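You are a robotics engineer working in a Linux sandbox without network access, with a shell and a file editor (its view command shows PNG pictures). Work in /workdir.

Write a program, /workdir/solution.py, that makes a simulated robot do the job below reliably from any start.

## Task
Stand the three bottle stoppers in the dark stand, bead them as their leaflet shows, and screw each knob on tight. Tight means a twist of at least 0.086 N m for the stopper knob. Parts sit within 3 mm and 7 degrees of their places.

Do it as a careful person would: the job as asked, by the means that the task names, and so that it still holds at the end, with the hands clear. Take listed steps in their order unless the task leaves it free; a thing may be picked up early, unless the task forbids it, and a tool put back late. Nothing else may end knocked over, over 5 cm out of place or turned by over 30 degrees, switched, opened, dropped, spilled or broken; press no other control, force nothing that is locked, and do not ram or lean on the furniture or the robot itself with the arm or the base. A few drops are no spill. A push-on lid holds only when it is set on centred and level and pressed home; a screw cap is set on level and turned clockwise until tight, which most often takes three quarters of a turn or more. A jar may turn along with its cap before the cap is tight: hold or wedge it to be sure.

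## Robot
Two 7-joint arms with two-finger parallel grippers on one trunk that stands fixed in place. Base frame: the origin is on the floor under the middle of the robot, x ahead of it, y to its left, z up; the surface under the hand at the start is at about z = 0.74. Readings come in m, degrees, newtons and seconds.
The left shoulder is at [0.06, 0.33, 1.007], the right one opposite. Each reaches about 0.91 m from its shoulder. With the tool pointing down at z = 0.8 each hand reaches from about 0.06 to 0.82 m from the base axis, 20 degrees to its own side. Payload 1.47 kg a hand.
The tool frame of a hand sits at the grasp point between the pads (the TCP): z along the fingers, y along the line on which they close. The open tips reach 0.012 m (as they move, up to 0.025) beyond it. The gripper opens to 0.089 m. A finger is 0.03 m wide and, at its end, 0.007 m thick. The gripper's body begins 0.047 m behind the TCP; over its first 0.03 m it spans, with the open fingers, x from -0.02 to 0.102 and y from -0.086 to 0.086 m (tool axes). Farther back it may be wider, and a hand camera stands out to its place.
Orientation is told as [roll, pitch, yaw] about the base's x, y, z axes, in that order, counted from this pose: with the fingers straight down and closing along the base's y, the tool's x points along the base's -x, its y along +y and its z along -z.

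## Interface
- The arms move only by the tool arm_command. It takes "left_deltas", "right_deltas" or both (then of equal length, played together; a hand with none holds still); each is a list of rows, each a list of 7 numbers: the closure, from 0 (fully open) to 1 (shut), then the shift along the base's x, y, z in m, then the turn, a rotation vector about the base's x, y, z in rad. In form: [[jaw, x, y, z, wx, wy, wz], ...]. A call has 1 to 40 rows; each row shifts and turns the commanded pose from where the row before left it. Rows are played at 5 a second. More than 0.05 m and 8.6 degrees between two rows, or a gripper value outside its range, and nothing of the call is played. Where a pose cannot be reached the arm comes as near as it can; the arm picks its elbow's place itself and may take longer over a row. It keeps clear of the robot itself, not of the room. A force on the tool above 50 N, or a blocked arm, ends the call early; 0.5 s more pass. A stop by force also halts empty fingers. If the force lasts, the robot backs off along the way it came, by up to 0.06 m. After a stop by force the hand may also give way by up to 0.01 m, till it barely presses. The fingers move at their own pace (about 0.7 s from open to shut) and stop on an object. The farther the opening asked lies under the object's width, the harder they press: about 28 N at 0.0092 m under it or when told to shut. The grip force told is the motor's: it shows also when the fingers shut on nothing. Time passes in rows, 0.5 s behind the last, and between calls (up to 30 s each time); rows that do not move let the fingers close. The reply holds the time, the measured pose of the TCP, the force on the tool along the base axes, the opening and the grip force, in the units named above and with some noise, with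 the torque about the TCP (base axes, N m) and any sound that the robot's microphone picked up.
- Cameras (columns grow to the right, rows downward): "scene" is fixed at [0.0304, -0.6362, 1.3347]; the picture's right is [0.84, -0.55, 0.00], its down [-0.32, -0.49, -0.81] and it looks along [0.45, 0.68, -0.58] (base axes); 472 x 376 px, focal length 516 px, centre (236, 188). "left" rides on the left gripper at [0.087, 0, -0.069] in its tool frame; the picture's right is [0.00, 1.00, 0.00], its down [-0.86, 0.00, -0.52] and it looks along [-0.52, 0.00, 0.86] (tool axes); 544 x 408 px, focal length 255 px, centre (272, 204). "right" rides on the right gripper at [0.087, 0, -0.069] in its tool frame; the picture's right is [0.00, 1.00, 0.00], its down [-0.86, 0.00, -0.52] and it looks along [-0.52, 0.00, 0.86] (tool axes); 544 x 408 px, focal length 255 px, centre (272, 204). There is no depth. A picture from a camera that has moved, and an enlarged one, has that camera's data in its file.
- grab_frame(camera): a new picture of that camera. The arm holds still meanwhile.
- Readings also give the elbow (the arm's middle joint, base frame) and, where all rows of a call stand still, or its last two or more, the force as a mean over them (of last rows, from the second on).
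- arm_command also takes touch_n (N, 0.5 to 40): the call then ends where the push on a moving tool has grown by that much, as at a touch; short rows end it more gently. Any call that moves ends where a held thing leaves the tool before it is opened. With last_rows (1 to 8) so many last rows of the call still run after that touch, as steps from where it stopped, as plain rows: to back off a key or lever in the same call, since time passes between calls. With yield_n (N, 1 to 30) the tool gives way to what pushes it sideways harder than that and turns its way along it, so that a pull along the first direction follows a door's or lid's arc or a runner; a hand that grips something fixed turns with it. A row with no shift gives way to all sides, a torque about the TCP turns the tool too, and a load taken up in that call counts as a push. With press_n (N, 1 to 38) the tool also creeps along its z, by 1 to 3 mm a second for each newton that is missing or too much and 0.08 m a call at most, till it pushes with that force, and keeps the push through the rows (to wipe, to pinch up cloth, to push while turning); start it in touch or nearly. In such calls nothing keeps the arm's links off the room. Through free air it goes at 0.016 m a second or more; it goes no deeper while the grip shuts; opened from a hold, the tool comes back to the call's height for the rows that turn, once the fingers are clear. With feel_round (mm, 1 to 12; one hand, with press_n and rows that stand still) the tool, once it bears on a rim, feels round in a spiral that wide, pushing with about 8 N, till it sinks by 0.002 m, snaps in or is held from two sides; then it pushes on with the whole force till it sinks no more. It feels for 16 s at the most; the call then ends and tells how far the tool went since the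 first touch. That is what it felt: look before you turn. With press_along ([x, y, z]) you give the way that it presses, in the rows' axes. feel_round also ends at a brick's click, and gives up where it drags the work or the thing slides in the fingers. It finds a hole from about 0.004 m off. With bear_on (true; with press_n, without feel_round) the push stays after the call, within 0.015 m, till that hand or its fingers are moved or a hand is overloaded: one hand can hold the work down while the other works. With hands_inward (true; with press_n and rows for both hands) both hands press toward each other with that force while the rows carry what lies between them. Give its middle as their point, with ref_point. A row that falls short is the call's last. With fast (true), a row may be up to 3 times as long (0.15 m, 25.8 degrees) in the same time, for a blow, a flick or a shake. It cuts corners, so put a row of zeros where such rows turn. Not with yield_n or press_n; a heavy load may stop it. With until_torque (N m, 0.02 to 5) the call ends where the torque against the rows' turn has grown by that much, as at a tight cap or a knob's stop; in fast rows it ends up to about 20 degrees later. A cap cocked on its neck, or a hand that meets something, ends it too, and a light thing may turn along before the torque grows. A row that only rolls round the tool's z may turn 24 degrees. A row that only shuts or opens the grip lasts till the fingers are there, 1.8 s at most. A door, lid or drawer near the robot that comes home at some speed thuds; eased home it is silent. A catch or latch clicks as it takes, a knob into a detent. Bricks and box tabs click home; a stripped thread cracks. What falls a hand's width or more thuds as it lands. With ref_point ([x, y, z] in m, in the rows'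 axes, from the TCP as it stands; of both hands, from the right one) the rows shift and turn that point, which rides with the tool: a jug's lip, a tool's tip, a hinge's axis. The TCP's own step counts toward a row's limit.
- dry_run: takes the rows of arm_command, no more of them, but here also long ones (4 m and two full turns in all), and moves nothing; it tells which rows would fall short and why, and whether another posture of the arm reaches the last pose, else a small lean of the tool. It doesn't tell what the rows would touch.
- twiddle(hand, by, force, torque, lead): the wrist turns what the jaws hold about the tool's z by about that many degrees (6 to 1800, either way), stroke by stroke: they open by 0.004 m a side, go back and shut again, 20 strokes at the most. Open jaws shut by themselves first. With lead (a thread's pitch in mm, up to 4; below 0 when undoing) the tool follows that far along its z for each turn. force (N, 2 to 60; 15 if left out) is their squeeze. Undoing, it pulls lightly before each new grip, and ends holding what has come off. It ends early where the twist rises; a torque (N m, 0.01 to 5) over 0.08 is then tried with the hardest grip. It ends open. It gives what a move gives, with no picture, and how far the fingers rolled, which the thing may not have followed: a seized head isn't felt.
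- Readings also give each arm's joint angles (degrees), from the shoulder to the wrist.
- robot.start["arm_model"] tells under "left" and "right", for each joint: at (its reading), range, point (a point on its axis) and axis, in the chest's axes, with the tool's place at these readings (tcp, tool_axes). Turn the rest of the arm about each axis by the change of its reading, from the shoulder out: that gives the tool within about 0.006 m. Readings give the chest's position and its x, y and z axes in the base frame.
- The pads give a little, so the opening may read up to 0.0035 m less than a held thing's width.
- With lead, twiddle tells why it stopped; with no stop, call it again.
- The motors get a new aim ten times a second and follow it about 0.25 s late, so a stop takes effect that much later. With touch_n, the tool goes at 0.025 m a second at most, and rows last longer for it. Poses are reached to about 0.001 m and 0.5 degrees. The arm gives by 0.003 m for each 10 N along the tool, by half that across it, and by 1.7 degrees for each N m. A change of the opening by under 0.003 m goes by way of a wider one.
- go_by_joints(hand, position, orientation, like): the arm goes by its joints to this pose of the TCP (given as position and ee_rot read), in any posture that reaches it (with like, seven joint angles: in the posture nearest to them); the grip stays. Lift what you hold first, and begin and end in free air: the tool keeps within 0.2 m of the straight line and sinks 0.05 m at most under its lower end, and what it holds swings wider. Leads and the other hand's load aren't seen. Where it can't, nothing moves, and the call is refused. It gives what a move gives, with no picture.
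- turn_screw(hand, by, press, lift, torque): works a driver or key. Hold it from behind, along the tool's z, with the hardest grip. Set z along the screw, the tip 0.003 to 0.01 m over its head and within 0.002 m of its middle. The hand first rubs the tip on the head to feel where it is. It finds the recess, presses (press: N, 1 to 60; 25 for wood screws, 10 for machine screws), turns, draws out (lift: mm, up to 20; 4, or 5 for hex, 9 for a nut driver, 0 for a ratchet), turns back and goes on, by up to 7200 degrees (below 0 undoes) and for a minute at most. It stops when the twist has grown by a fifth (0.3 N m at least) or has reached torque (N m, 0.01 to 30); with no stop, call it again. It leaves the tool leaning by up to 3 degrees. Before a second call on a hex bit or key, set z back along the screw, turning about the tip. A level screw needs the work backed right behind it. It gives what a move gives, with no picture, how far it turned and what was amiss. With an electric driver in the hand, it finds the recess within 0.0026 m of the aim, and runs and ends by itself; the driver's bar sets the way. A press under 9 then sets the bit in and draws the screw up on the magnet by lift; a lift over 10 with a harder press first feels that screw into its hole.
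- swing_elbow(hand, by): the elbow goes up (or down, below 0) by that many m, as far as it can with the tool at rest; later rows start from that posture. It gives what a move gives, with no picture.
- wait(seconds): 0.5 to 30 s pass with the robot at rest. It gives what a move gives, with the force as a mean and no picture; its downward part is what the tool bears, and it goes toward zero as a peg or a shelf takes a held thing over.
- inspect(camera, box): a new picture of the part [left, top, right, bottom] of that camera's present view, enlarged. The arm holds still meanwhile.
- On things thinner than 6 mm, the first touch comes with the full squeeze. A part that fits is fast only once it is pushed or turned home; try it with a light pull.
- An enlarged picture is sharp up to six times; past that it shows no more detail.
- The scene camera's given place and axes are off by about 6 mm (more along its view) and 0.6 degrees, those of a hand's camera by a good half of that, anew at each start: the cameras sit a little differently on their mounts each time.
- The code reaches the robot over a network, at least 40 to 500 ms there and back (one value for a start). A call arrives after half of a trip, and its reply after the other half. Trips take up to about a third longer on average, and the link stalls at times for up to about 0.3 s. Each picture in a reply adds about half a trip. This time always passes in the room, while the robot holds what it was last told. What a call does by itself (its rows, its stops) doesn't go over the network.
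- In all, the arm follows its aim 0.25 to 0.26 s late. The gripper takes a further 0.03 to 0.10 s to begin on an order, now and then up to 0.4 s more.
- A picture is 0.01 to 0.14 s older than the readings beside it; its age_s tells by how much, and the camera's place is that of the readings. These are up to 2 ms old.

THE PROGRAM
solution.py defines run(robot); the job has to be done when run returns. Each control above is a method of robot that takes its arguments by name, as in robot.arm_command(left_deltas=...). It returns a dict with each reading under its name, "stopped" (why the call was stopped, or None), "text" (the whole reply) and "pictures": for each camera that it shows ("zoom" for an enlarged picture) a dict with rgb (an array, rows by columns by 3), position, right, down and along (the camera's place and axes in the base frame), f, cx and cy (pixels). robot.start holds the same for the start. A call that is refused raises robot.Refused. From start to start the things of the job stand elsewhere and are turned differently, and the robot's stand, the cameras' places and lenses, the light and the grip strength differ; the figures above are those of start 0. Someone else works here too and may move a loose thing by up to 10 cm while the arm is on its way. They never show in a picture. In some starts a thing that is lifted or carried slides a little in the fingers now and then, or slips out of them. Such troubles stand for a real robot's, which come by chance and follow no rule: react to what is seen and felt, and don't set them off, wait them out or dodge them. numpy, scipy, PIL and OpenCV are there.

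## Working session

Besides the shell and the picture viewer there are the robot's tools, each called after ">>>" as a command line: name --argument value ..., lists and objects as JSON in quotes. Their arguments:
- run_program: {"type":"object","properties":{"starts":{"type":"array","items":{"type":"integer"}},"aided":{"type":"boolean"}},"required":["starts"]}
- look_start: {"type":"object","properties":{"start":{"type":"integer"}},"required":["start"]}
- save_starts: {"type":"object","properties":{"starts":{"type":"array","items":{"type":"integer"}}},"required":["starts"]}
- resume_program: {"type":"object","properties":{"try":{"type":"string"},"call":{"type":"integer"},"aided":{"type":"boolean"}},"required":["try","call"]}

Start 0 reads:
time: 0.0
left_position: [0.4103, 0.2143, 1.0548]
left_ee_rot: [0.0, -0.1, 0.1]
left_force: [0.6, 0.3, -0.5]
left_wrist_torque: [0.0, 0.02, 0.01]
left_gripper_width: 0.0885
left_gripper_force: 0.1
left_joint angles: [80.8, -35.6, -46.9, 122.4, -25.4, 84.2, -137.4]
left_elbow: [0.0753, 0.4758, 1.2669]
right_position: [0.4533, -0.0939, 1.0497]
right_ee_rot: [0.0, 0.0, 0.0]
right_force: [-0.1, 0.4, -0.9]
right_wrist_torque: [0.0, -0.02, 0.0]
right_gripper_width: 0.0887
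right_gripper_force: 0.0
right_joint angles: [30.8, -4.1, 0.2, 107.9, 0.0, 76.2, -149.1]
right_elbow: [0.0888, -0.3144, 1.2995]
chest position: [-0.0002, -0.0, 1.007]
chest axes: [[1.0, 0.0004, 0.0], [-0.0004, 1.0, 0.0], [0.0, 0.0, 1.0]]
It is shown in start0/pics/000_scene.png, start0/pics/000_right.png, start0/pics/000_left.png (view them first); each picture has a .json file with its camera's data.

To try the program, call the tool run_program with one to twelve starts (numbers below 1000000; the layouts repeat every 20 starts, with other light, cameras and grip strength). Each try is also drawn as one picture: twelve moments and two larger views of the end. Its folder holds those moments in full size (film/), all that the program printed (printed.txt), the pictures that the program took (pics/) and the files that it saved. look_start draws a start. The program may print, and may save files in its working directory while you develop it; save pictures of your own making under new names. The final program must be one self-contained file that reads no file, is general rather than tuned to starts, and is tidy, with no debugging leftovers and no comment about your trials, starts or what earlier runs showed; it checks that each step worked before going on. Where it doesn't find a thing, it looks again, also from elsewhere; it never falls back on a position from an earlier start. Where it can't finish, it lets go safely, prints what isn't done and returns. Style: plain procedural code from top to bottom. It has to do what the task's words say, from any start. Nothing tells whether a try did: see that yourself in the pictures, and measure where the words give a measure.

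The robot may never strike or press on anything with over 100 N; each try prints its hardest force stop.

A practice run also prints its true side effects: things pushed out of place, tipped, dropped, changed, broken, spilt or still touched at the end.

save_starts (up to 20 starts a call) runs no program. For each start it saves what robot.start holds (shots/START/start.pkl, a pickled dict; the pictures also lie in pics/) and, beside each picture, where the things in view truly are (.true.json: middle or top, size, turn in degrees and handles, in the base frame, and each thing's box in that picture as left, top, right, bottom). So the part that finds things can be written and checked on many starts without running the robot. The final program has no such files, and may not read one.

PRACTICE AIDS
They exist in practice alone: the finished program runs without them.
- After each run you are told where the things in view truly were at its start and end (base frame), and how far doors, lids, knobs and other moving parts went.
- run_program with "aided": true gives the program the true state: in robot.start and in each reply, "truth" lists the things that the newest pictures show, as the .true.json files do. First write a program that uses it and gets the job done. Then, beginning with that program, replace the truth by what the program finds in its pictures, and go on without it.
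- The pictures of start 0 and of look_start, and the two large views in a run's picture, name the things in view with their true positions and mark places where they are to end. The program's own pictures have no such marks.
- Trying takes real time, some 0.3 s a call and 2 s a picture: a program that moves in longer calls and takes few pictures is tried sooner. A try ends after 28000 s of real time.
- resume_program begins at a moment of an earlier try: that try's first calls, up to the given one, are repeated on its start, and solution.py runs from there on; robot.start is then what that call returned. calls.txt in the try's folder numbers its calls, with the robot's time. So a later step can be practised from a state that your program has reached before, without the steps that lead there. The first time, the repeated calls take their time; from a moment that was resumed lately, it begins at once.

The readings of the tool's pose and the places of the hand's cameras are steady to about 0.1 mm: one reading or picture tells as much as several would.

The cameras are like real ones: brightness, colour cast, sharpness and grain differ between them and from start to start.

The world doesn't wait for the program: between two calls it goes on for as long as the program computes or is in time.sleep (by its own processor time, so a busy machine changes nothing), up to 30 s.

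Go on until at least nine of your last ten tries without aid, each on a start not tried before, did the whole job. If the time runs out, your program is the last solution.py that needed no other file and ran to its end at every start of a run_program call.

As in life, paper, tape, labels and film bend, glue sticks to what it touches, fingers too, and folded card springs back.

```bash
cd /workdir; ls -laR . | head -50; cat start0/pics/*.json; nproc; free -g; python3 -c "import cv2, scipy, numpy; print(cv2.__version__, scipy.__version__, numpy.__version__)"
```

```text
.:
total 16
drwxr-xr-x  4 agent agent 4096 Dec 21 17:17 .
drwxr-xr-x 22 root  root  4096 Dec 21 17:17 ..
drwxr-xr-x  2 agent agent 4096 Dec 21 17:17 pics
drwxr-xr-x  3 agent agent 4096 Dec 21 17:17 start0

./pics:
total 8
drwxr-xr-x 2 agent agent 4096 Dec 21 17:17 .
drwxr-xr-x 4 agent agent 4096 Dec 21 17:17 ..

./start0:
total 12
drwxr-xr-x 3 agent agent 4096 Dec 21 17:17 .
drwxr-xr-x 4 agent agent 4096 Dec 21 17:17 ..
drwxr-xr-x 2 agent agent 4096 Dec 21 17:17 pics

./start0/pics:
total 912
drwxr-xr-x 2 agent agent   4096 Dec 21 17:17 .
drwxr-xr-x 3 agent agent   4096 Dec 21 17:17 ..
-rw-r--r-- 1 agent agent    193 Jan  1  1970 000_left.json
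-rw-r--r-- 1 agent agent 312251 Jan  1  1970 000_left.png
-rw-r--r-- 1 agent agent    196 Jan  1  1970 000_right.json
-rw-r--r-- 1 agent agent 287799 Jan  1  1970 000_right.png
-rw-r--r-- 1 agent agent    197 Jan  1  1970 000_scene.json
-rw-r--r-- 1 agent agent 306876 Jan  1  1970 000_scene.png
{"position": [0.3247, 0.2139, 1.1239], "right": [-0.0006, 1.0, 0.0008], "down": [0.855, 0.0001, 0.5188], "along": [0.5188, 0.0011, -0.855], "f": 254.9, "cx": 272.0, "cy": 204.0, "age_s": 0.018}{"position": [0.3668, -0.0938, 1.1186], "right": [0.0001, 1.0, 0.0002], "down": [0.8559, -0.0002, 0.5172], "along": [0.5172, 0.0002, -0.8559], "f": 254.9, "cx": 272.0, "cy": 204.0, "age_s": 0.042}{"position": [0.0304, -0.6362, 1.3347], "right": [0.8371, -0.5471, 0.0], "down": [-0.317, -0.4851, -0.815], "along": [0.4459, 0.6822, -0.5795], "f": 516.5, "cx": 236.0, "cy": 188.0, "age_s": 0.028}2
               total        used        free      shared  buff/cache   available
Mem:               3           0           3           0           0           3
Swap:              0           0           0
4.12.0 1.16.1 2.3.5
```

View /workdir/start0/pics/000_scene.png

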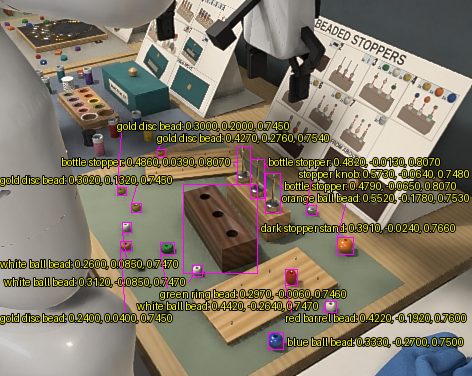

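View /workdir/start0/pics/000_right.png

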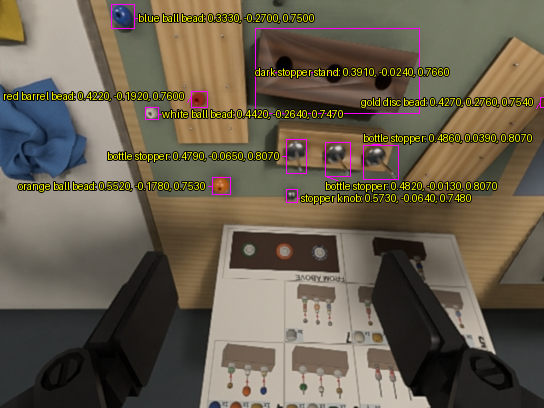

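View /workdir/start0/pics/000_left.png

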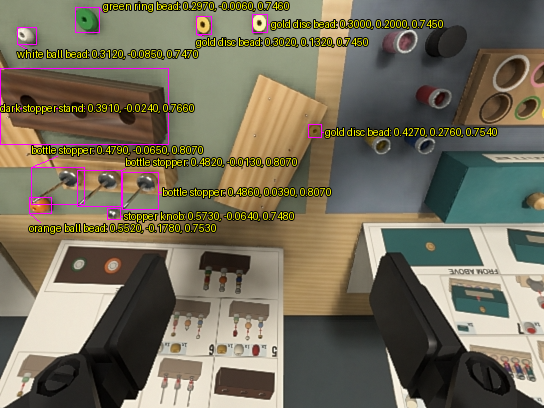

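>>> save_starts --starts '[0,1,2,3,4,5,6,7,8,9,10,11,12,13,14,15,16,17,18,19]'

```text
shots/0: start.pkl, pics/000_scene.true.json, pics/000_right.true.json, pics/000_left.true.json
shots/1: start.pkl, pics/000_scene.true.json, pics/000_right.true.json, pics/000_left.true.json
shots/2: start.pkl, pics/000_scene.true.json, pics/000_right.true.json, pics/000_left.true.json
shots/3: start.pkl, pics/000_scene.true.json, pics/000_right.true.json, pics/000_left.true.json
shots/4: start.pkl, pics/000_scene.true.json, pics/000_right.true.json, pics/000_left.true.json
shots/5: start.pkl, pics/000_scene.true.json, pics/000_right.true.json, pics/000_left.true.json
shots/6: start.pkl, pics/000_scene.true.json, pics/000_right.true.json, pics/000_left.true.json
shots/7: start.pkl, pics/000_scene.true.json, pics/000_right.true.json, pics/000_left.true.json
shots/8: start.pkl, pics/000_scene.true.json, pics/000_right.true.json, pics/000_left.true.json
shots/9: start.pkl, pics/000_scene.true.json, pics/000_right.true.json, pics/000_left.true.json
shots/10: start.pkl, pics/000_scene.true.json, pics/000_right.true.json, pics/000_left.true.json
shots/11: start.pkl, pics/000_scene.true.json, pics/000_right.true.json, pics/000_left.true.json
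shots/12: start.pkl, pics/000_scene.true.json, pics/000_right.true.json, pics/000_left.true.json
shots/13: start.pkl, pics/000_scene.true.json, pics/000_right.true.json, pics/000_left.true.json
shots/14: start.pkl, pics/000_scene.true.json, pics/000_right.true.json, pics/000_left.true.json
shots/15: start.pkl, pics/000_scene.true.json, pics/000_right.true.json, pics/000_left.true.json
shots/16: start.pkl, pics/000_scene.true.json, pics/000_right.true.json, pics/000_left.true.json
shots/17: start.pkl, pics/000_scene.true.json, pics/000_right.true.json, pics/000_left.true.json
shots/18: start.pkl, pics/000_scene.true.json, pics/000_right.true.json, pics/000_left.true.json
shots/19: start.pkl, pics/000_scene.true.json, pics/000_right.true.json, pics/000_left.true.json
```

>>> look_start --start 1

```text
time: 0.0
left_position: [0.4198, 0.195, 1.0692]
left_ee_rot: [0.0, 0.0, 0.0]
left_force: [-0.2, -0.2, -0.8]
left_wrist_torque: [-0.03, -0.01, 0.0]
left_gripper_width: 0.0887
left_gripper_force: 0.1
left_joint angles: [77.9, -28.5, -44.8, 117.9, -19.7, 83.5, -140.9]
left_elbow: [0.076, 0.4421, 1.2806]
right_position: [0.4103, -0.2145, 1.0468]
right_ee_rot: [0.0, 0.0, 0.0]
right_force: [1.3, 0.8, -0.1]
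right_wrist_torque: [-0.02, 0.0, 0.01]
right_gripper_width: 0.0888
right_gripper_force: 0.0
right_joint angles: [76.2, -33.3, -44.8, 124.0, -23.0, 81.7, -140.0]
right_elbow: [0.0669, -0.4644, 1.2718]
chest position: [0.0001, -0.0, 1.0072]
chest axes: [[1.0, 0.0004, 0.0], [-0.0004, 1.0, 0.0], [0.0, 0.0, 1.0]]
pictures: runs/002_start1/pics/000_scene.png, runs/002_start1/pics/000_right.png, runs/002_start1/pics/000_left.png
```

```bash
cd /workdir; ls shots/0 shots/0/pics; for c in scene right left; do echo $c; cat shots/0/pics/000_$c.true.json; echo; done; python3 -c "
import pickle
s=pickle.load(open('shots/0/start.pkl','rb'))
for k,v in s.items():
    if k!='pictures': print(k, ':', v)
print({k:list(v.keys()) for k,v in s['pictures'].items()})
"
```

```text
shots/0:
pics
start.pkl

shots/0/pics:
000_left.json
000_left.png
000_left.true.json
000_right.json
000_right.png
000_right.true.json
000_scene.json
000_scene.png
000_scene.true.json
scene
{"time_s": 0.0, "things": [{"name": "dark stopper stand", "centre": [0.391, -0.024, 0.766], "size": [0.176, 0.064, 0.052], "yaw": -98.0, "tilt": 0, "foot_top_z": [0.74, 0.792], "box": [183, 184, 257, 273]}, {"name": "bottle stopper", "centre": [0.486, 0.039, 0.807], "size": [0.025, 0.025, 0.12], "yaw": -94.0, "tilt": 0, "foot_top_z": [0.747, 0.867], "box": [237, 146, 250, 184]}, {"name": "gold disc bead", "centre": [0.302, 0.132, 0.745], "size": [0.018, 0.018, 0.01], "yaw": -10.0, "tilt": 0, "foot_top_z": [0.74, 0.75], "box": [131, 203, 141, 212]}, {"name": "blue ball bead", "centre": [0.333, -0.27, 0.75], "size": [0.022, 0.022, 0.02], "yaw": 160.0, "tilt": 0, "foot_top_z": [0.74, 0.76], "box": [268, 332, 283, 349]}, {"name": "gold disc bead", "centre": [0.427, 0.276, 0.754], "size": [0.018, 0.018, 0.01], "yaw": 28.0, "tilt": 0,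 "foot_top_z": [0.749, 0.759], "box": [157, 149, 165, 156]}, {"name": "white ball bead", "centre": [0.442, -0.264, 0.747], "size": [0.016, 0.016, 0.014], "yaw": -90.0, "tilt": 0, "foot_top_z": [0.74, 0.754], "box": [325, 301, 336, 312]}, {"name": "bottle stopper", "centre": [0.482, -0.013, 0.807], "size": [0.025, 0.025, 0.12], "yaw": -94.0, "tilt": 0, "foot_top_z": [0.747, 0.867], "box": [250, 159, 264, 198]}, {"name": "white ball bead", "centre": [0.312, -0.085, 0.747], "size": [0.016, 0.016, 0.014], "yaw": 117.0, "tilt": 0, "foot_top_z": [0.74, 0.754], "box": [192, 265, 202, 276]}, {"name": "orange ball bead", "centre": [0.552, -0.178, 0.753], "size": [0.028, 0.028, 0.026], "yaw": 108.0, "tilt": 0, "foot_top_z": [0.74, 0.766], "box": [337, 237, 353, 254]}, {"name": "white ball bead", "centre": [0.26, 0.085, 0.747], "size": [0.016, 0.016, 0.014], "yaw": 79.0, "tilt": 0, "foot_top_z": [0.74, 0.754], "box": [122, 222, 131, 232]}, {"name": "bottle stopper", "centre": [0.479, -0.065, 0.807], "size": [0.025, 0.025, 0.12], "yaw": -94.0, "tilt": 0, "foot_top_z": [0.747, 0.867], "box": [265, 173, 280, 213]}, {"name": "green ring bead", "centre": [0.297, -0.006, 0.746], "size": [0.024, 0.024, 0.012], "yaw": -90.0, "tilt": 0, "foot_top_z": [0.74, 0.752], "box": [160, 242, 174, 254]}, {"name": "gold disc bead", "centre": [0.3, 0.2, 0.745], "size": [0.018, 0.018, 0.01], "yaw": -123.0, "tilt": 0, "foot_top_z": [0.74, 0.75], "box": [117, 187, 126, 195]}, {"name": "red barrel bead", "centre": [0.422, -0.192, 0.76], "size": [0.019, 0.019, 0.022], "yaw": 138.0, "tilt": 0, "foot_top_z": [0.749, 0.771], "box": [285, 269, 297, 285]}, {"name": "gold disc bead", "centre": [0.24, 0.04, 0.745], "size": [0.018, 0.018, 0.01], "yaw": 37.0, "tilt": 0, "foot_top_z": [0.74, 0.75], "box": [120, 241,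 131, 251]}, {"name": "stopper knob", "centre": [0.573, -0.064, 0.748], "size": [0.018, 0.018, 0.016], "yaw": 5.0, "tilt": 0, "foot_top_z": [0.74, 0.756], "box": [306, 205, 316, 215]}]}
right
{"time_s": 0.0, "things": [{"name": "dark stopper stand", "centre": [0.391, -0.024, 0.766], "size": [0.176, 0.064, 0.052], "yaw": -98.0, "tilt": 0, "foot_top_z": [0.74, 0.792], "box": [255, 28, 419, 113]}, {"name": "bottle stopper", "centre": [0.486, 0.039, 0.807], "size": [0.025, 0.025, 0.12], "yaw": -94.0, "tilt": 0, "foot_top_z": [0.747, 0.867], "box": [363, 145, 398, 179]}, {"name": "gold disc bead", "centre": [0.302, 0.132, 0.745], "size": [0.018, 0.018, 0.01], "yaw": -10.0, "tilt": 0, "foot_top_z": [0.74, 0.75]}, {"name": "blue ball bead", "centre": [0.333, -0.27, 0.75], "size": [0.022, 0.022, 0.02], "yaw": 160.0, "tilt": 0, "foot_top_z": [0.74, 0.76], "box": [111, 4, 134, 28]}, {"name": "gold disc bead", "centre": [0.427, 0.276, 0.754], "size": [0.018, 0.018, 0.01], "yaw": 28.0, "tilt": 0, "foot_top_z": [0.749, 0.759], "box": [540, 97, 544, 107]}, {"name": "white ball bead", "centre": [0.442, -0.264, 0.747], "size": [0.016, 0.016, 0.014], "yaw": -90.0, "tilt": 0, "foot_top_z": [0.74, 0.754], "box": [145, 107, 158, 119]}, {"name": "bottle stopper", "centre": [0.482, -0.013, 0.807], "size": [0.025, 0.025, 0.12], "yaw": -94.0, "tilt": 0, "foot_top_z": [0.747, 0.867], "box": [325, 142, 350, 176]}, {"name": "white ball bead", "centre": [0.312, -0.085, 0.747], "size": [0.016, 0.016, 0.014], "yaw": 117.0, "tilt": 0, "foot_top_z": [0.74, 0.754]}, {"name": "orange ball bead", "centre": [0.552, -0.178, 0.753], "size": [0.028, 0.028, 0.026], "yaw": 108.0, "tilt": 0, "foot_top_z": [0.74, 0.766], "box": [212, 177, 230, 194]}, {"name": "white ball bead", "centre": [0.26, 0.085, 0.747], "size":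 [0.016, 0.016, 0.014], "yaw": 79.0, "tilt": 0, "foot_top_z": [0.74, 0.754]}, {"name": "bottle stopper", "centre": [0.479, -0.065, 0.807], "size": [0.025, 0.025, 0.12], "yaw": -94.0, "tilt": 0, "foot_top_z": [0.747, 0.867], "box": [286, 139, 306, 173]}, {"name": "green ring bead", "centre": [0.297, -0.006, 0.746], "size": [0.024, 0.024, 0.012], "yaw": -90.0, "tilt": 0, "foot_top_z": [0.74, 0.752]}, {"name": "gold disc bead", "centre": [0.3, 0.2, 0.745], "size": [0.018, 0.018, 0.01], "yaw": -123.0, "tilt": 0, "foot_top_z": [0.74, 0.75]}, {"name": "red barrel bead", "centre": [0.422, -0.192, 0.76], "size": [0.019, 0.019, 0.022], "yaw": 138.0, "tilt": 0, "foot_top_z": [0.749, 0.771], "box": [191, 91, 207, 107]}, {"name": "gold disc bead", "centre": [0.24, 0.04, 0.745], "size": [0.018, 0.018, 0.01], "yaw": 37.0, "tilt": 0, "foot_top_z": [0.74, 0.75]}, {"name": "stopper knob", "centre": [0.573, -0.064, 0.748], "size": [0.018, 0.018, 0.016], "yaw": 5.0, "tilt": 0, "foot_top_z": [0.74, 0.756], "box": [286, 189, 297, 202]}]}
left
{"time_s": 0.0, "things": [{"name": "dark stopper stand", "centre": [0.391, -0.024, 0.766], "size": [0.176, 0.064, 0.052], "yaw": -98.0, "tilt": 0, "foot_top_z": [0.74, 0.792], "box": [0, 68, 168, 144]}, {"name": "bottle stopper", "centre": [0.486, 0.039, 0.807], "size": [0.025, 0.025, 0.12], "yaw": -94.0, "tilt": 0, "foot_top_z": [0.747, 0.867], "box": [122, 172, 158, 209]}, {"name": "gold disc bead", "centre": [0.302, 0.132, 0.745], "size": [0.018, 0.018, 0.01], "yaw": -10.0, "tilt": 0, "foot_top_z": [0.74, 0.75], "box": [196, 16, 211, 34]}, {"name": "blue ball bead", "centre": [0.333, -0.27, 0.75], "size": [0.022, 0.022, 0.02], "yaw": 160.0, "tilt": 0, "foot_top_z": [0.74, 0.76]}, {"name": "gold disc bead", "centre": [0.427, 0.276, 0.754], "size": [0.018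, 0.018, 0.01], "yaw": 28.0, "tilt": 0, "foot_top_z": [0.749, 0.759], "box": [308, 124, 321, 137]}, {"name": "white ball bead", "centre": [0.442, -0.264, 0.747], "size": [0.016, 0.016, 0.014], "yaw": -90.0, "tilt": 0, "foot_top_z": [0.74, 0.754]}, {"name": "bottle stopper", "centre": [0.482, -0.013, 0.807], "size": [0.025, 0.025, 0.12], "yaw": -94.0, "tilt": 0, "foot_top_z": [0.747, 0.867], "box": [77, 170, 121, 206]}, {"name": "white ball bead", "centre": [0.312, -0.085, 0.747], "size": [0.016, 0.016, 0.014], "yaw": 117.0, "tilt": 0, "foot_top_z": [0.74, 0.754], "box": [17, 27, 36, 44]}, {"name": "orange ball bead", "centre": [0.552, -0.178, 0.753], "size": [0.028, 0.028, 0.026], "yaw": 108.0, "tilt": 0, "foot_top_z": [0.74, 0.766], "box": [29, 197, 51, 213]}, {"name": "white ball bead", "centre": [0.26, 0.085, 0.747], "size": [0.016, 0.016, 0.014], "yaw": 79.0, "tilt": 0, "foot_top_z": [0.74, 0.754]}, {"name": "bottle stopper", "centre": [0.479, -0.065, 0.807], "size": [0.025, 0.025, 0.12], "yaw": -94.0, "tilt": 0, "foot_top_z": [0.747, 0.867], "box": [31, 167, 84, 204]}, {"name": "green ring bead", "centre": [0.297, -0.006, 0.746], "size": [0.024, 0.024, 0.012], "yaw": -90.0, "tilt": 0, "foot_top_z": [0.74, 0.752], "box": [75, 7, 99, 32]}, {"name": "gold disc bead", "centre": [0.3, 0.2, 0.745], "size": [0.018, 0.018, 0.01], "yaw": -123.0, "tilt": 0, "foot_top_z": [0.74, 0.75], "box": [252, 14, 267, 32]}, {"name": "red barrel bead", "centre": [0.422, -0.192, 0.76], "size": [0.019, 0.019, 0.022], "yaw": 138.0, "tilt": 0, "foot_top_z": [0.749, 0.771]}, {"name": "gold disc bead", "centre": [0.24, 0.04, 0.745], "size": [0.018, 0.018, 0.01], "yaw": 37.0, "tilt": 0, "foot_top_z": [0.74, 0.75]}, {"name": "stopper knob", "centre": [0.573, -0.064, 0.748], "size": [0.018, 0.018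, 0.016], "yaw": 5.0, "tilt": 0, "foot_top_z": [0.74, 0.756], "box": [107, 208, 120, 219]}]}
stopped : None
text : time: 0.0
left_position: [0.4103, 0.2143, 1.0548]
left_ee_rot: [0.0, -0.1, 0.1]
left_force: [0.6, 0.3, -0.5]
left_wrist_torque: [0.0, 0.02, 0.01]
left_gripper_width: 0.0885
left_gripper_force: 0.1
left_joint angles: [80.8, -35.6, -46.9, 122.4, -25.4, 84.2, -137.4]
left_elbow: [0.0753, 0.4758, 1.2669]
right_position: [0.4533, -0.0939, 1.0497]
right_ee_rot: [0.0, 0.0, 0.0]
right_force: [-0.1, 0.4, -0.9]
right_wrist_torque: [0.0, -0.02, 0.0]
right_gripper_width: 0.0887
right_gripper_force: 0.0
right_joint angles: [30.8, -4.1, 0.2, 107.9, 0.0, 76.2, -149.1]
right_elbow: [0.0888, -0.3144, 1.2995]
chest position: [-0.0002, -0.0, 1.007]
chest axes: [[1.0, 0.0004, 0.0], [-0.0004, 1.0, 0.0], [0.0, 0.0, 1.0]]
time : 0.0
left_position : [0.4103, 0.2143, 1.0548]
left_ee_rot : [0.0, -0.1, 0.1]
left_force : [0.6, 0.3, -0.5]
left_wrist_torque : [0.0, 0.02, 0.01]
left_gripper_width : 0.0885
left_gripper_force : 0.1
left_joint angles : [80.8, -35.6, -46.9, 122.4, -25.4, 84.2, -137.4]
left_elbow : [0.0753, 0.4758, 1.2669]
right_position : [0.4533, -0.0939, 1.0497]
right_ee_rot : [0.0, 0.0, 0.0]
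right_force : [-0.1, 0.4, -0.9]
right_wrist_torque : [0.0, -0.02, 0.0]
right_gripper_width : 0.0887
right_gripper_force : 0.0
right_joint angles : [30.8, -4.1, 0.2, 107.9, 0.0, 76.2, -149.1]
right_elbow : [0.0888, -0.3144, 1.2995]
chest position : [-0.0002, -0.0, 1.007]
chest axes : [[1.0, 0.0004, 0.0], [-0.0004, 1.0, 0.0], [0.0, 0.0, 1.0]]
arm_model : {'left': {'at': [80.76, -35.61, -46.89, 122.45, -25.4, 84.18, -137.42], 'range': [[-175.0, 175.0], [-116.0, 118.0], [-175.0, 175.0], [-3.0, 181.0], [-175.0, 175.0], [-95.0, 178.0], [-175.0, 175.0]], 'point': [[0.06, 0.33, 0.0], [0.06, 0.33, 0.0], [0.0326, 0.4984, 0.2382], [0.0751, 0.4758, 0.2591], [0.3539, 0.2652, 0.2944], [0.3539, 0.2652, 0.2944], [0.4101, 0.2139, 0.1975]], 'axis': [[0.0, 0.0, -1.0], [0.987, 0.1606, 0.0], [0.0935, -0.5747, -0.813], [0.5792, 0.6956, -0.4251], [-0.7336, 0.6722, 0.1004], [0.6757, 0.7372, 0.0019], [-0.0021, -0.0007, 1.0]], 'slides': [False, False, False, False, False, False, False], 'tcp': [0.4104, 0.214, 0.0477], 'tool_axes': [[-1.0, -0.0013, -0.0021], [-0.0013, 1.0, 0.0007], [0.0021, 0.0007, -1.0]]}, 'right': {'at': [30.79, -4.12, 0.17, 107.91, 0.01, 76.2, -149.07], 'range': [[-175.0, 175.0], [-116.0, 118.0], [-175.0, 175.0], [-3.0, 181.0], [-175.0, 175.0], [-95.0, 178.0], [-175.0, 175.0]], 'point': [[0.06, -0.33, 0.0], [0.06, -0.33, 0.0], [0.0419, -0.3408, 0.2922], [0.0868, -0.3138, 0.296], [0.3879, -0.1332, 0.2896], [0.3879, -0.1332, 0.2896], [0.4531, -0.0941, 0.1926]], 'axis': [[0.0, 0.0, 1.0], [-0.5119, 0.8591, 0.0], [-0.0617, -0.0367, 0.9974], [-0.5144, 0.8576, -0.0002], [0.8328, 0.4995, -0.2385], [-0.5144, 0.8576, -0.0001], [0.0, -0.0001, -1.0]], 'slides': [False, False, False, False, False, False, False], 'tcp': [0.4531, -0.0942, 0.0428], 'tool_axes': [[-1.0, -0.0004, 0.0], [-0.0004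, 1.0, -0.0001], [0.0, -0.0001, -1.0]]}}
{'scene': ['position', 'right', 'down', 'along', 'f', 'cx', 'cy', 'age_s', 'rgb'], 'right': ['position', 'right', 'down', 'along', 'f', 'cx', 'cy', 'age_s', 'rgb'], 'left': ['position', 'right', 'down', 'along', 'f', 'cx', 'cy', 'age_s', 'rgb']}
```

View /workdir/runs/002_start1/pics/000_scene.png

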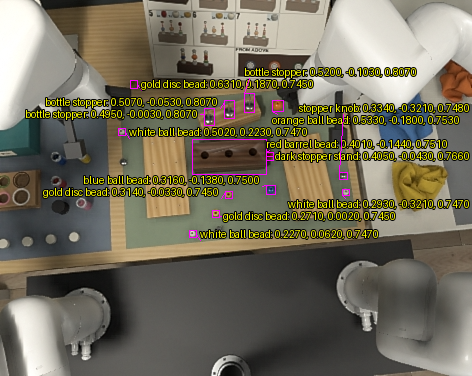

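```bash
cd /workdir; mkdir -p my; cat > my/mont.py <<'E'
import cv2, numpy as np, sys
for cam in ['scene','right','left']:
  for part in range(3):
    ims=[]
    for s in range(part*9,min(20,part*9+9)):
        im=cv2.imread(f'shots/{s}/pics/000_{cam}.png'); cv2.putText(im,str(s),(5,25),0,1,(0,0,255),2); ims.append(im)
    while len(ims)%3: ims.append(ims[0]*0)
    cv2.imwrite(f'my/m_{cam}_{part}.png',np.vstack([np.hstack(ims[i:i+3]) for i in range(0,len(ims),3)]))
E
python3 my/mont.py
cat > my/tr.py <<'E'
import json,pickle,collections
for s in range(20):
    th={}
    for c in ['scene','right','left']:
        for t in json.load(open(f'shots/{s}/pics/000_{c}.true.json'))['things']:
            th[(t['name'],tuple(t['centre']))]=t
    st=pickle.load(open(f'shots/{s}/start.pkl','rb'))
    print('start',s,st['left_position'],st['right_position'],st['chest position'],st['pictures']['scene']['position'], st['pictures']['left']['f'], st['pictures']['right']['f'])
    d=collections.defaultdict(list)
    for (n,c),t in sorted(th.items()): d[n].append((c,t['yaw'] if 'sto' in n else '',t['tilt'] or ''))
    for n in d: print('   ',n,len(d[n]),' '.join(f"{c[0]:.3f},{c[1]:.3f},{c[2]:.3f}{'/'+str(y) if y!='' else ''}{' TILT'+str(t) if t else ''};" for c,y,t in d[n]))
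E
python3 my/tr.py | head -110
```

```text
start 0 [0.4103, 0.2143, 1.0548] [0.4533, -0.0939, 1.0497] [-0.0002, -0.0, 1.007] [ 0.0304 -0.6362  1.3347] 254.9 254.9
    blue ball bead 1 0.333,-0.270,0.750;
    bottle stopper 3 0.479,-0.065,0.807/-94.0; 0.482,-0.013,0.807/-94.0; 0.486,0.039,0.807/-94.0;
    dark stopper stand 1 0.391,-0.024,0.766/-98.0;
    gold disc bead 4 0.240,0.040,0.745; 0.300,0.200,0.745; 0.302,0.132,0.745; 0.427,0.276,0.754;
    green ring bead 1 0.297,-0.006,0.746;
    orange ball bead 1 0.552,-0.178,0.753;
    red barrel bead 1 0.422,-0.192,0.760;
    stopper knob 1 0.573,-0.064,0.748/5.0;
    white ball bead 3 0.260,0.085,0.747; 0.312,-0.085,0.747; 0.442,-0.264,0.747;
start 1 [0.4198, 0.195, 1.0692] [0.4103, -0.2145, 1.0468] [0.0001, -0.0, 1.0072] [ 0.1174 -0.0259  1.7742] 254.9 254.9
    blue ball bead 1 0.316,-0.138,0.750;
    bottle stopper 3 0.495,-0.003,0.807/-76.0; 0.507,-0.053,0.807/-76.0; 0.520,-0.103,0.807/-76.0;
    dark stopper stand 1 0.405,-0.043,0.766/-91.0;
    gold disc bead 4 0.271,0.002,0.745; 0.314,-0.033,0.745; 0.521,-0.230,0.745; 0.631,0.187,0.745;
    green ring bead 1 0.429,-0.331,0.746;
    orange ball bead 1 0.533,-0.180,0.753;
    red barrel bead 1 0.401,-0.144,0.751 TILT180;
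    stopper knob 1 0.334,-0.321,0.748/37.0;
    white ball bead 3 0.227,0.062,0.747; 0.293,-0.321,0.747; 0.502,0.223,0.747;
start 2 [0.349, 0.1777, 1.0994] [0.379, -0.0981, 1.1044] [0.0, -0.0001, 1.0069] [ 0.3102 -0.078   1.7099] 254.9 254.9
    blue ball bead 1 0.393,-0.169,0.759;
    bottle stopper 3 0.652,0.122,0.807/-88.0; 0.654,0.070,0.807/-88.0; 0.656,0.018,0.807/-88.0;
    dark stopper stand 1 0.500,0.049,0.766/-92.0;
    gold disc bead 4 0.359,0.081,0.745; 0.427,0.010,0.745; 0.431,0.209,0.754; 0.581,0.330,0.745;
    green ring bead 1 0.463,-0.185,0.755;
    orange ball bead 1 0.653,-0.067,0.753;
    red barrel bead 1 0.424,0.134,0.751;
    stopper knob 1 0.401,0.073,0.748/-142.0;
    white ball bead 3 0.286,0.027,0.747; 0.326,0.029,0.747; 0.450,0.339,0.747;
start 3 [0.4129, 0.2086, 1.0766] [0.3539, -0.168, 1.1025] [-0.0001, 0.0, 1.007] [0.1892 0.065  1.7593] 254.9 254.9
    blue ball bead 1 0.612,0.134,0.750;
    bottle stopper 3 0.605,0.023,0.807/-80.0; 0.614,-0.028,0.807/-80.0; 0.623,-0.080,0.807/-80.0;
    dark stopper stand 1 0.414,0.000,0.766/-35.0;
    gold disc bead 4 0.398,0.111,0.745; 0.415,-0.274,0.745; 0.507,0.184,0.754; 0.543,0.080,0.745;
    green ring bead 1 0.339,-0.116,0.751 TILT42;
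    orange ball bead 1 0.340,-0.226,0.762;
    red barrel bead 1 0.394,-0.058,0.750 TILT94;
    stopper knob 1 0.655,-0.168,0.748/64.0;
    white ball bead 3 0.548,0.018,0.747; 0.555,-0.182,0.747; 0.654,0.268,0.747;
start 4 [0.4193, 0.267, 1.0683] [0.4449, -0.1276, 1.0028] [0.0001, -0.0001, 1.007] [0.1637 0.7221 1.3604] 254.9 254.9
    blue ball bead 1 0.525,-0.094,0.750;
    bottle stopper 3 0.495,0.115,0.807/-87.0; 0.497,0.063,0.807/-87.0; 0.500,0.011,0.807/-87.0;
    dark stopper stand 1 0.380,0.034,0.766/91.0;
    gold disc bead 4 0.256,0.246,0.745; 0.257,0.032,0.745; 0.413,-0.103,0.754; 0.416,0.218,0.754;
    green ring bead 1 0.308,0.027,0.746;
    orange ball bead 1 0.568,-0.211,0.753;
    red barrel bead 1 0.235,-0.064,0.751;
    stopper knob 1 0.293,-0.022,0.748/153.0;
    white ball bead 3 0.221,-0.105,0.747; 0.436,0.182,0.756; 0.467,-0.123,0.756;
start 5 [0.4062, 0.2219, 1.0886] [0.4415, -0.1386, 1.0102] [-0.0002, -0.0001, 1.0069] [ 0.2081 -0.5995  1.5057] 254.9 254.9
    blue ball bead 1 0.577,-0.215,0.750;
    bottle stopper 3 0.553,-0.018,0.807/-69.0; 0.572,-0.066,0.807/-69.0; 0.591,-0.115,0.807/-69.0;
    dark stopper stand 1 0.459,-0.057,0.766/-93.0;
    gold disc bead 4 0.260,-0.147,0.745; 0.315,0.024,0.745; 0.350,0.163,0.754; 0.358,-0.116,0.745;
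    green ring bead 1 0.431,-0.267,0.755;
    orange ball bead 1 0.362,-0.016,0.753;
    red barrel bead 1 0.277,-0.214,0.751;
    stopper knob 1 0.332,-0.304,0.748/52.0;
    white ball bead 3 0.277,-0.332,0.747; 0.500,0.231,0.747; 0.635,0.055,0.747;
start 6 [0.4486, 0.114, 1.0301] [0.447, -0.2918, 1.0164] [-0.0, 0.0, 1.007] [ 0.1123 -0.2316  1.7292] 254.9 254.9
    blue ball bead 1 0.581,-0.191,0.750;
    bottle stopper 3 0.467,0.015,0.807/-82.0; 0.475,-0.037,0.807/-82.0; 0.482,-0.088,0.807/-82.0;
    dark stopper stand 1 0.322,-0.019,0.766/0.0;
    gold disc bead 4 0.223,-0.107,0.745; 0.329,0.120,0.754; 0.398,-0.133,0.745; 0.540,0.126,0.745;
    green ring bead 1 0.559,-0.141,0.746;
    orange ball bead 1 0.318,-0.088,0.753;
    red barrel bead 1 0.502,-0.317,0.751;
    stopper knob 1 0.306,-0.252,0.757/-177.0;
    white ball bead 3 0.343,0.065,0.756; 0.365,-0.320,0.747; 0.376,-0.078,0.747;
start 7 [0.4368, 0.3742, 1.0692] [0.3834, -0.0787, 1.076] [-0.0001, -0.0001, 1.0069] [0.2633 0.1967 1.764 ] 254.9 254.9
    blue ball bead 1 0.275,-0.162,0.750;
    bottle stopper 3 0.593,0.019,0.807/-89.0; 0.593,0.071,0.807/-89.0; 0.594,-0.033,0.807/-89.0;
    dark stopper stand 1 0.372,0.016,0.766/3.0;
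    gold disc bead 4 0.296,0.219,0.745; 0.468,0.167,0.754; 0.527,-0.272,0.745; 0.602,0.172,0.745;
    green ring bead 1 0.534,-0.087,0.746;
    orange ball bead 1 0.377,-0.073,0.753;
    red barrel bead 1 0.414,-0.261,0.751;
    stopper knob 1 0.589,-0.161,0.748/-168.0;
    white ball bead 3 0.278,0.179,0.747; 0.374,-0.149,0.756; 0.405,0.134,0.756;
start 8 [0.4302, 0.3166, 1.0529] [0.5292, -0.0653, 1.0465] [0.0001, -0.0001, 1.007] [0.1009 0.0501 1.7261] 254.9 254.9
    blue ball bead 1 0.508,-0.203,0.750;
    bottle stopper 3 0.550,0.114,0.807/-73.0; 0.566,0.064,0.807/-73.0; 0.581,0.015,0.807/-73.0;
    dark stopper stand 1 0.450,0.059,0.766/-91.0;
    gold disc bead 4 0.260,0.245,0.745; 0.358,0.349,0.745; 0.635,0.238,0.745; 0.658,-0.078,0.745;
    green ring bead 1 0.307,-0.099,0.746;
    orange ball bead 1 0.434,-0.203,0.753;
    red barrel bead 1 0.368,0.104,0.751;
    stopper knob 1 0.602,-0.097,0.749/-82.0 TILT85;
    white ball bead 3 0.259,0.208,0.747; 0.283,0.041,0.747; 0.330,0.027,0.747;
start 9 [0.3811, 0.2628, 1.0946] [0.4381, -0.1491, 1.0293] [0.0, 0.0, 1.0069] [0.0045 0.18   2.0793] 254.9 254.9
    blue ball bead 1 0.301,-0.180,0.751 TILT116;
    bottle stopper 3 0.596,0.058,0.807/-93.0; 0.599,0.109,0.807/-93.0; 0.601,0.161,0.807/-93.0;
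    dark stopper stand 1 0.497,0.035,0.766/-102.0;
    gold disc bead 4 0.338,0.168,0.754; 0.389,-0.038,0.745; 0.589,-0.088,0.745; 0.590,0.222,0.745;
    green ring bead 1 0.261,-0.057,0.746;
    orange ball bead 1 0.267,-0.173,0.753;
    red barrel bead 1 0.350,-0.082,0.760;
    stopper knob 1 0.459,-0.225,0.748/-125.0;
    white ball bead 3 0.345,-0.211,0.747; 0.377,0.313,0.747; 0.413,0.384,0.747;
start 10 [0.381, 0.3739, 1.0879] [0.4616, -0.0328, 1.0196] [-0.0, 0.0, 1.007] [0.0949 0.1775 1.7136] 254.9 254.9
    blue ball bead 1 0.402,0.126,0.750;
    bottle stopper 3 0.615,0.040,0.807/-90.0; 0.615,0.092,0.807/-90.0; 0.615,0.144,0.807/-90.0;
    dark stopper stand 1 0.471,0.077,0.766/-94.0;
    gold disc bead 4 0.407,0.066,0.745; 0.418,-0.168,0.745; 0.485,0.244,0.754; 0.646,0.208,0.745;
    green ring bead 1 0.687,-0.043,0.746;
    orange ball bead 1 0.323,0.154,0.753;
    red barrel bead 1 0.525,-0.062,0.760;
    stopper knob 1 0.330,-0.146,0.748/-85.0;
    white ball bead 3 0.338,-0.108,0.747; 0.540,0.085,0.747; 0.675,0.023,0.747;
```

View /workdir/my/m_scene_0.png

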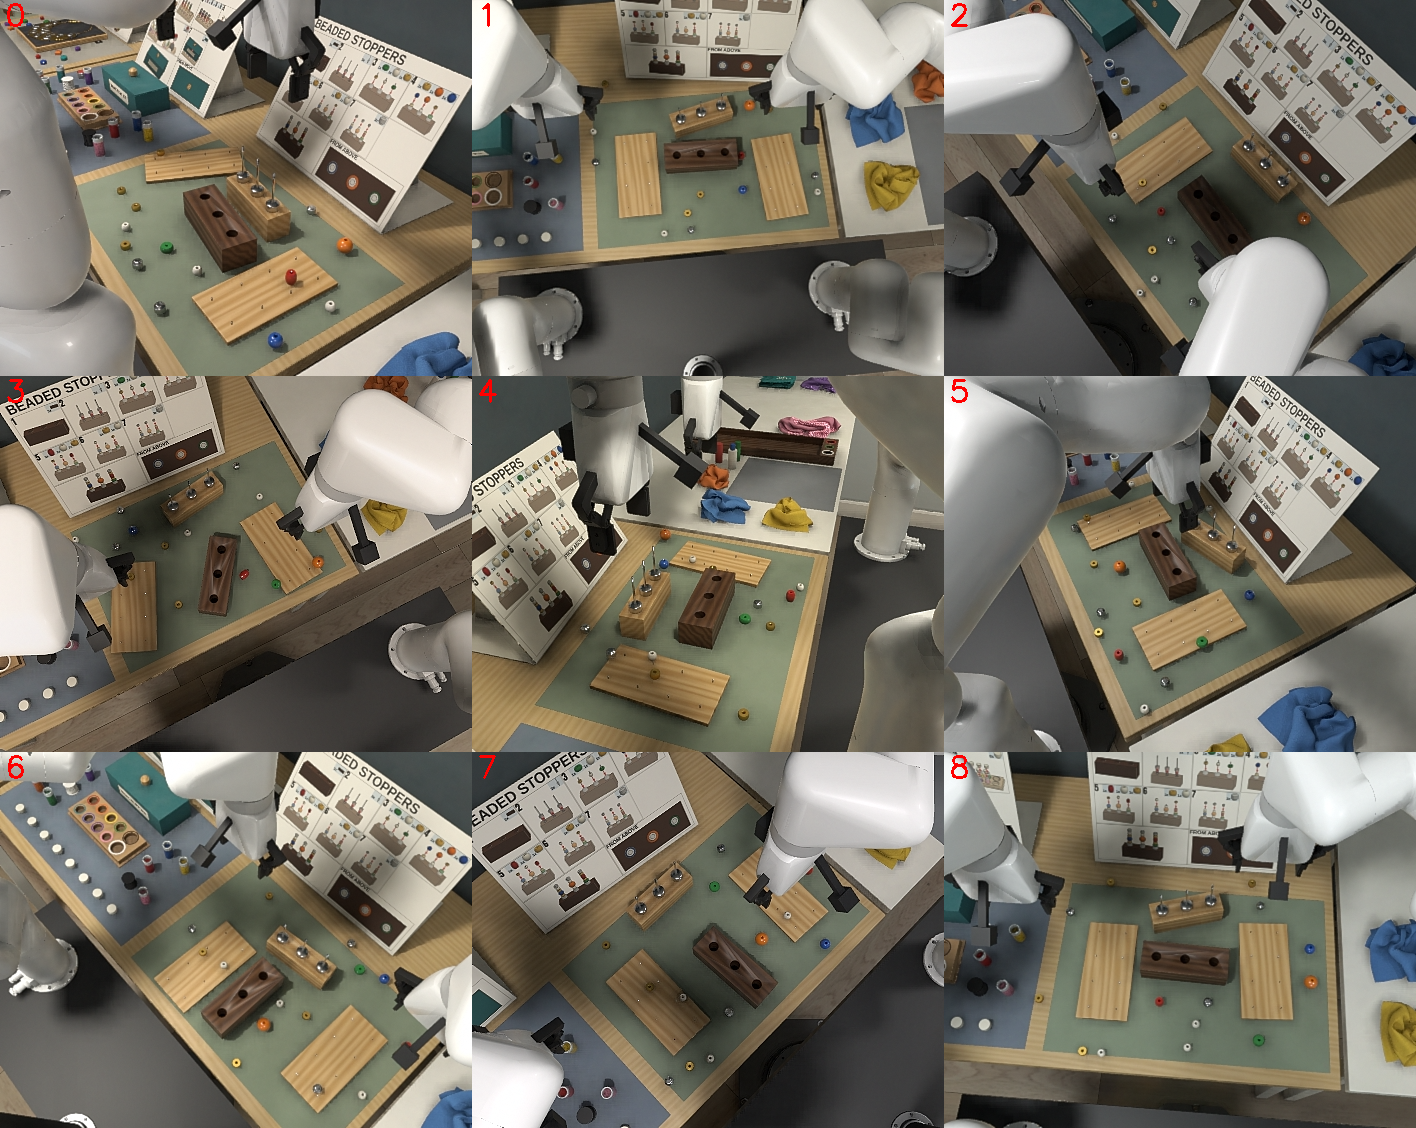

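View /workdir/my/m_right_0.png

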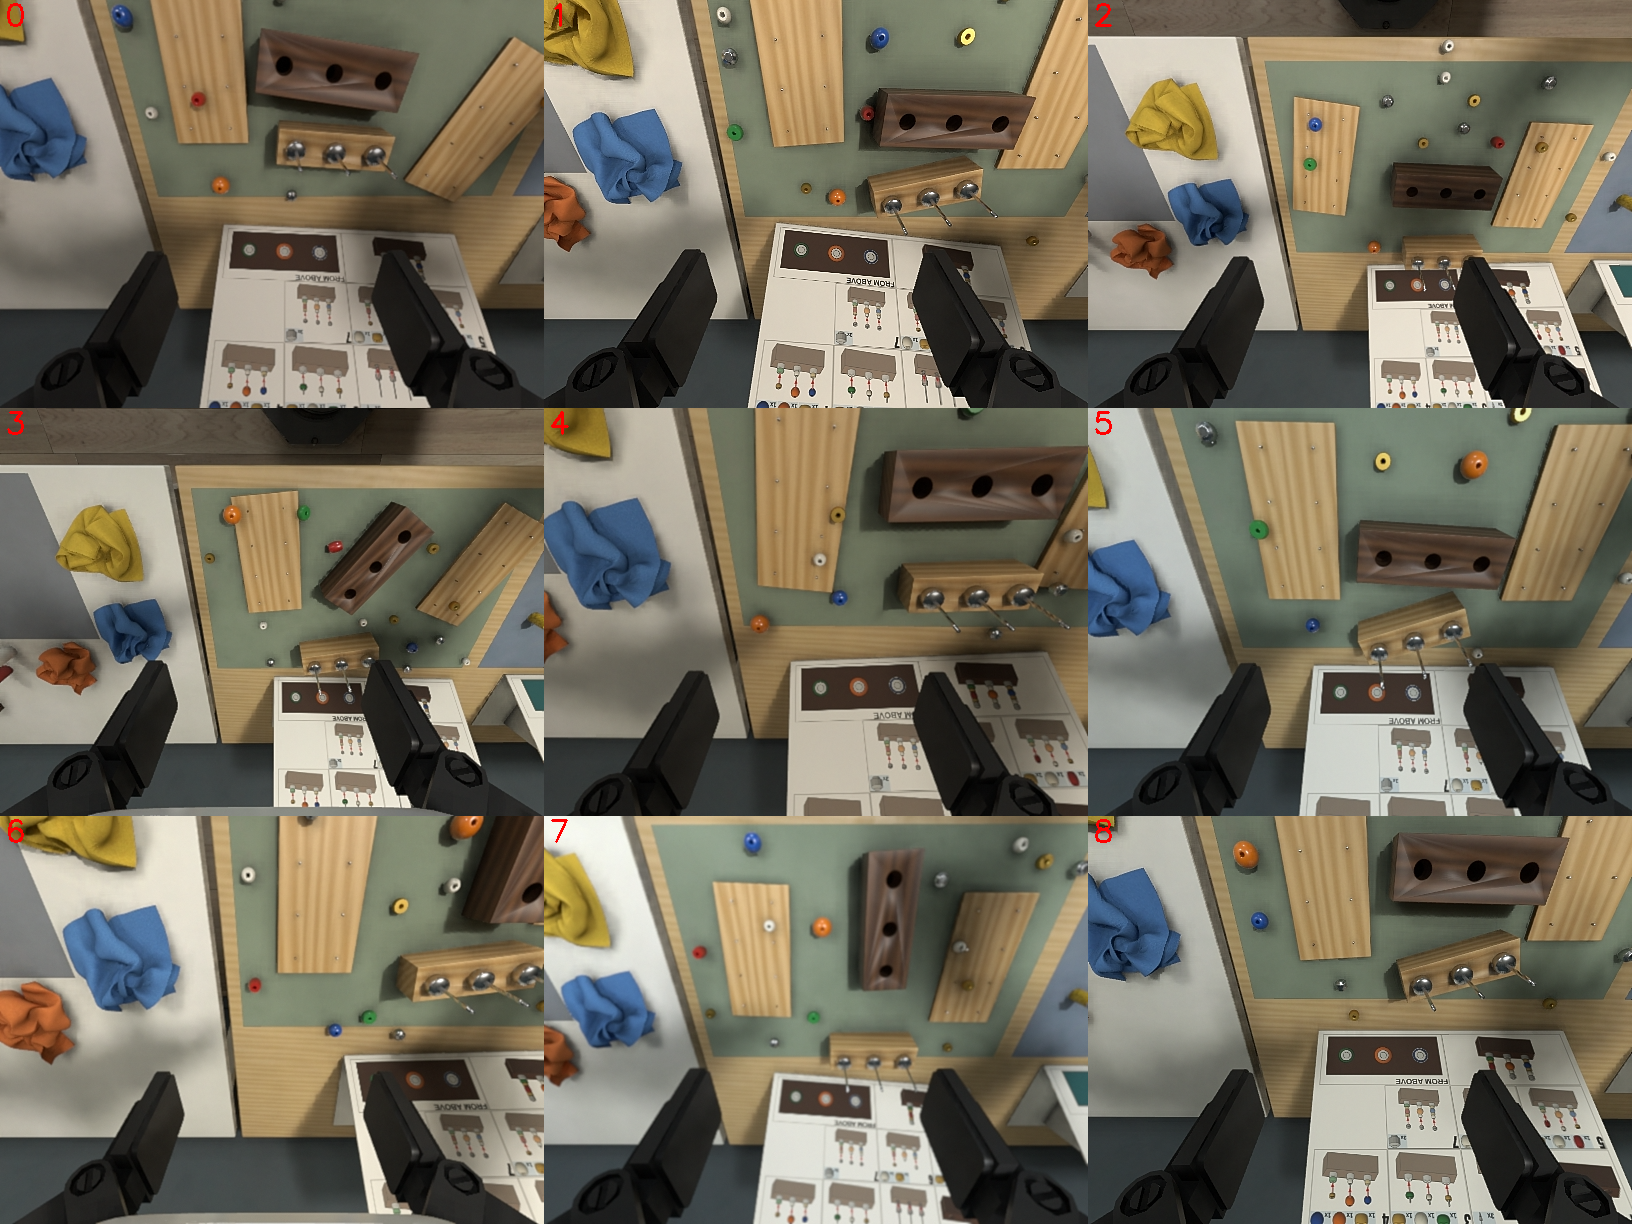

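```bash
cd /workdir; python3 my/tr.py | tail -n +111 | grep -E "start|TILT|stand|stopper"
```

```text
start 11 [0.3624, 0.288, 1.1038] [0.4589, -0.0598, 1.0217] [-0.0, -0.0, 1.0068] [0.2974 0.2417 1.7403] 254.9 254.9
    bottle stopper 3 0.575,0.109,0.807/-89.0; 0.576,0.057,0.807/-89.0; 0.577,0.005,0.807/-89.0;
    dark stopper stand 1 0.448,0.061,0.766/-90.0;
    stopper knob 1 0.336,-0.145,0.757/77.0;
start 12 [0.3692, 0.3227, 1.0723] [0.4597, -0.0541, 1.0085] [0.0, -0.0001, 1.0068] [ 0.1694 -0.0543  1.7816] 254.9 254.9
    bottle stopper 3 0.641,0.159,0.807/-88.0; 0.643,0.107,0.807/-88.0; 0.644,0.055,0.807/-88.0;
    dark stopper stand 1 0.509,0.054,0.766/-93.0;
    stopper knob 1 0.317,0.018,0.748/-149.0;
start 13 [0.3972, 0.2374, 1.0939] [0.4527, -0.0945, 1.0342] [-0.0001, 0.0001, 1.0072] [0.2198 0.7778 1.3934] 254.9 254.9
    bottle stopper 3 0.651,0.030,0.807/-91.0; 0.652,0.082,0.807/-91.0; 0.653,0.134,0.807/-91.0;
    dark stopper stand 1 0.493,0.033,0.766/-86.0;
    stopper knob 1 0.640,-0.211,0.748/139.0;
start 14 [0.4565, 0.2773, 1.0176] [0.4399, -0.1436, 0.9976] [-0.0001, -0.0, 1.007] [-0.0983 -0.2853  1.5071] 254.9 254.9
    bottle stopper 3 0.515,0.050,0.807/-101.0; 0.525,0.101,0.807/-101.0; 0.535,0.152,0.807/-101.0;
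    dark stopper stand 1 0.394,0.076,0.766/-80.0;
    stopper knob 1 0.273,0.135,0.748/-144.0;
start 15 [0.3676, 0.1345, 1.0881] [0.4005, -0.2318, 1.0504] [-0.0001, 0.0001, 1.0071] [ 0.0935 -0.096   1.7475] 254.9 254.9
    bottle stopper 3 0.558,-0.105,0.807/-99.0; 0.566,-0.054,0.807/-99.0; 0.574,-0.002,0.807/-99.0;
    dark stopper stand 1 0.435,-0.046,0.766/89.0;
    stopper knob 1 0.485,-0.168,0.748/-146.0;
start 16 [0.425, 0.3907, 1.023] [0.4628, -0.0058, 1.0369] [0.0001, 0.0, 1.0071] [0.2505 0.1403 1.7274] 254.9 254.9
    bottle stopper 3 0.510,0.029,0.807/-90.0; 0.510,0.081,0.807/-90.0; 0.510,0.133,0.807/-90.0;
    dark stopper stand 1 0.357,0.129,0.766/11.0;
    gold disc bead 4 0.322,0.280,0.754; 0.324,0.045,0.745; 0.387,-0.022,0.745 TILT180; 0.573,0.161,0.745;
    stopper knob 1 0.367,0.023,0.748/39.0;
start 17 [0.3464, 0.183, 1.1058] [0.3826, -0.0833, 1.0794] [0.0, -0.0001, 1.0068] [ 0.194  -0.4805  1.5872] 254.9 254.9
    bottle stopper 3 0.596,-0.052,0.807/-92.0; 0.598,0.000,0.807/-92.0; 0.600,0.052,0.807/-92.0;
    dark stopper stand 1 0.457,-0.027,0.766/-89.0;
    stopper knob 1 0.438,-0.256,0.749/-10.0 TILT90;
start 18 [0.4968, 0.4339, 1.0704] [0.4629, -0.0023, 1.0947] [-0.0, -0.0, 1.0068] [0.1745 0.2889 1.7663] 254.9 254.9
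    bottle stopper 3 0.597,0.053,0.807/-97.0; 0.604,0.104,0.807/-97.0; 0.610,0.156,0.807/-97.0;
    dark stopper stand 1 0.506,0.090,0.766/80.0;
    stopper knob 2 0.528,0.236,0.757/-174.0; 0.626,-0.042,0.748/-107.0;
start 19 [0.4132, 0.2084, 1.0926] [0.3735, -0.1179, 1.0671] [0.0, 0.0, 1.007] [ 0.2453 -0.794   1.2078] 254.9 254.9
    bottle stopper 3 0.571,-0.113,0.807/-94.0; 0.575,-0.061,0.807/-94.0; 0.579,-0.009,0.807/-94.0;
    dark stopper stand 1 0.452,-0.042,0.766/-96.0;
    stopper knob 1 0.470,-0.164,0.748/70.0;
```

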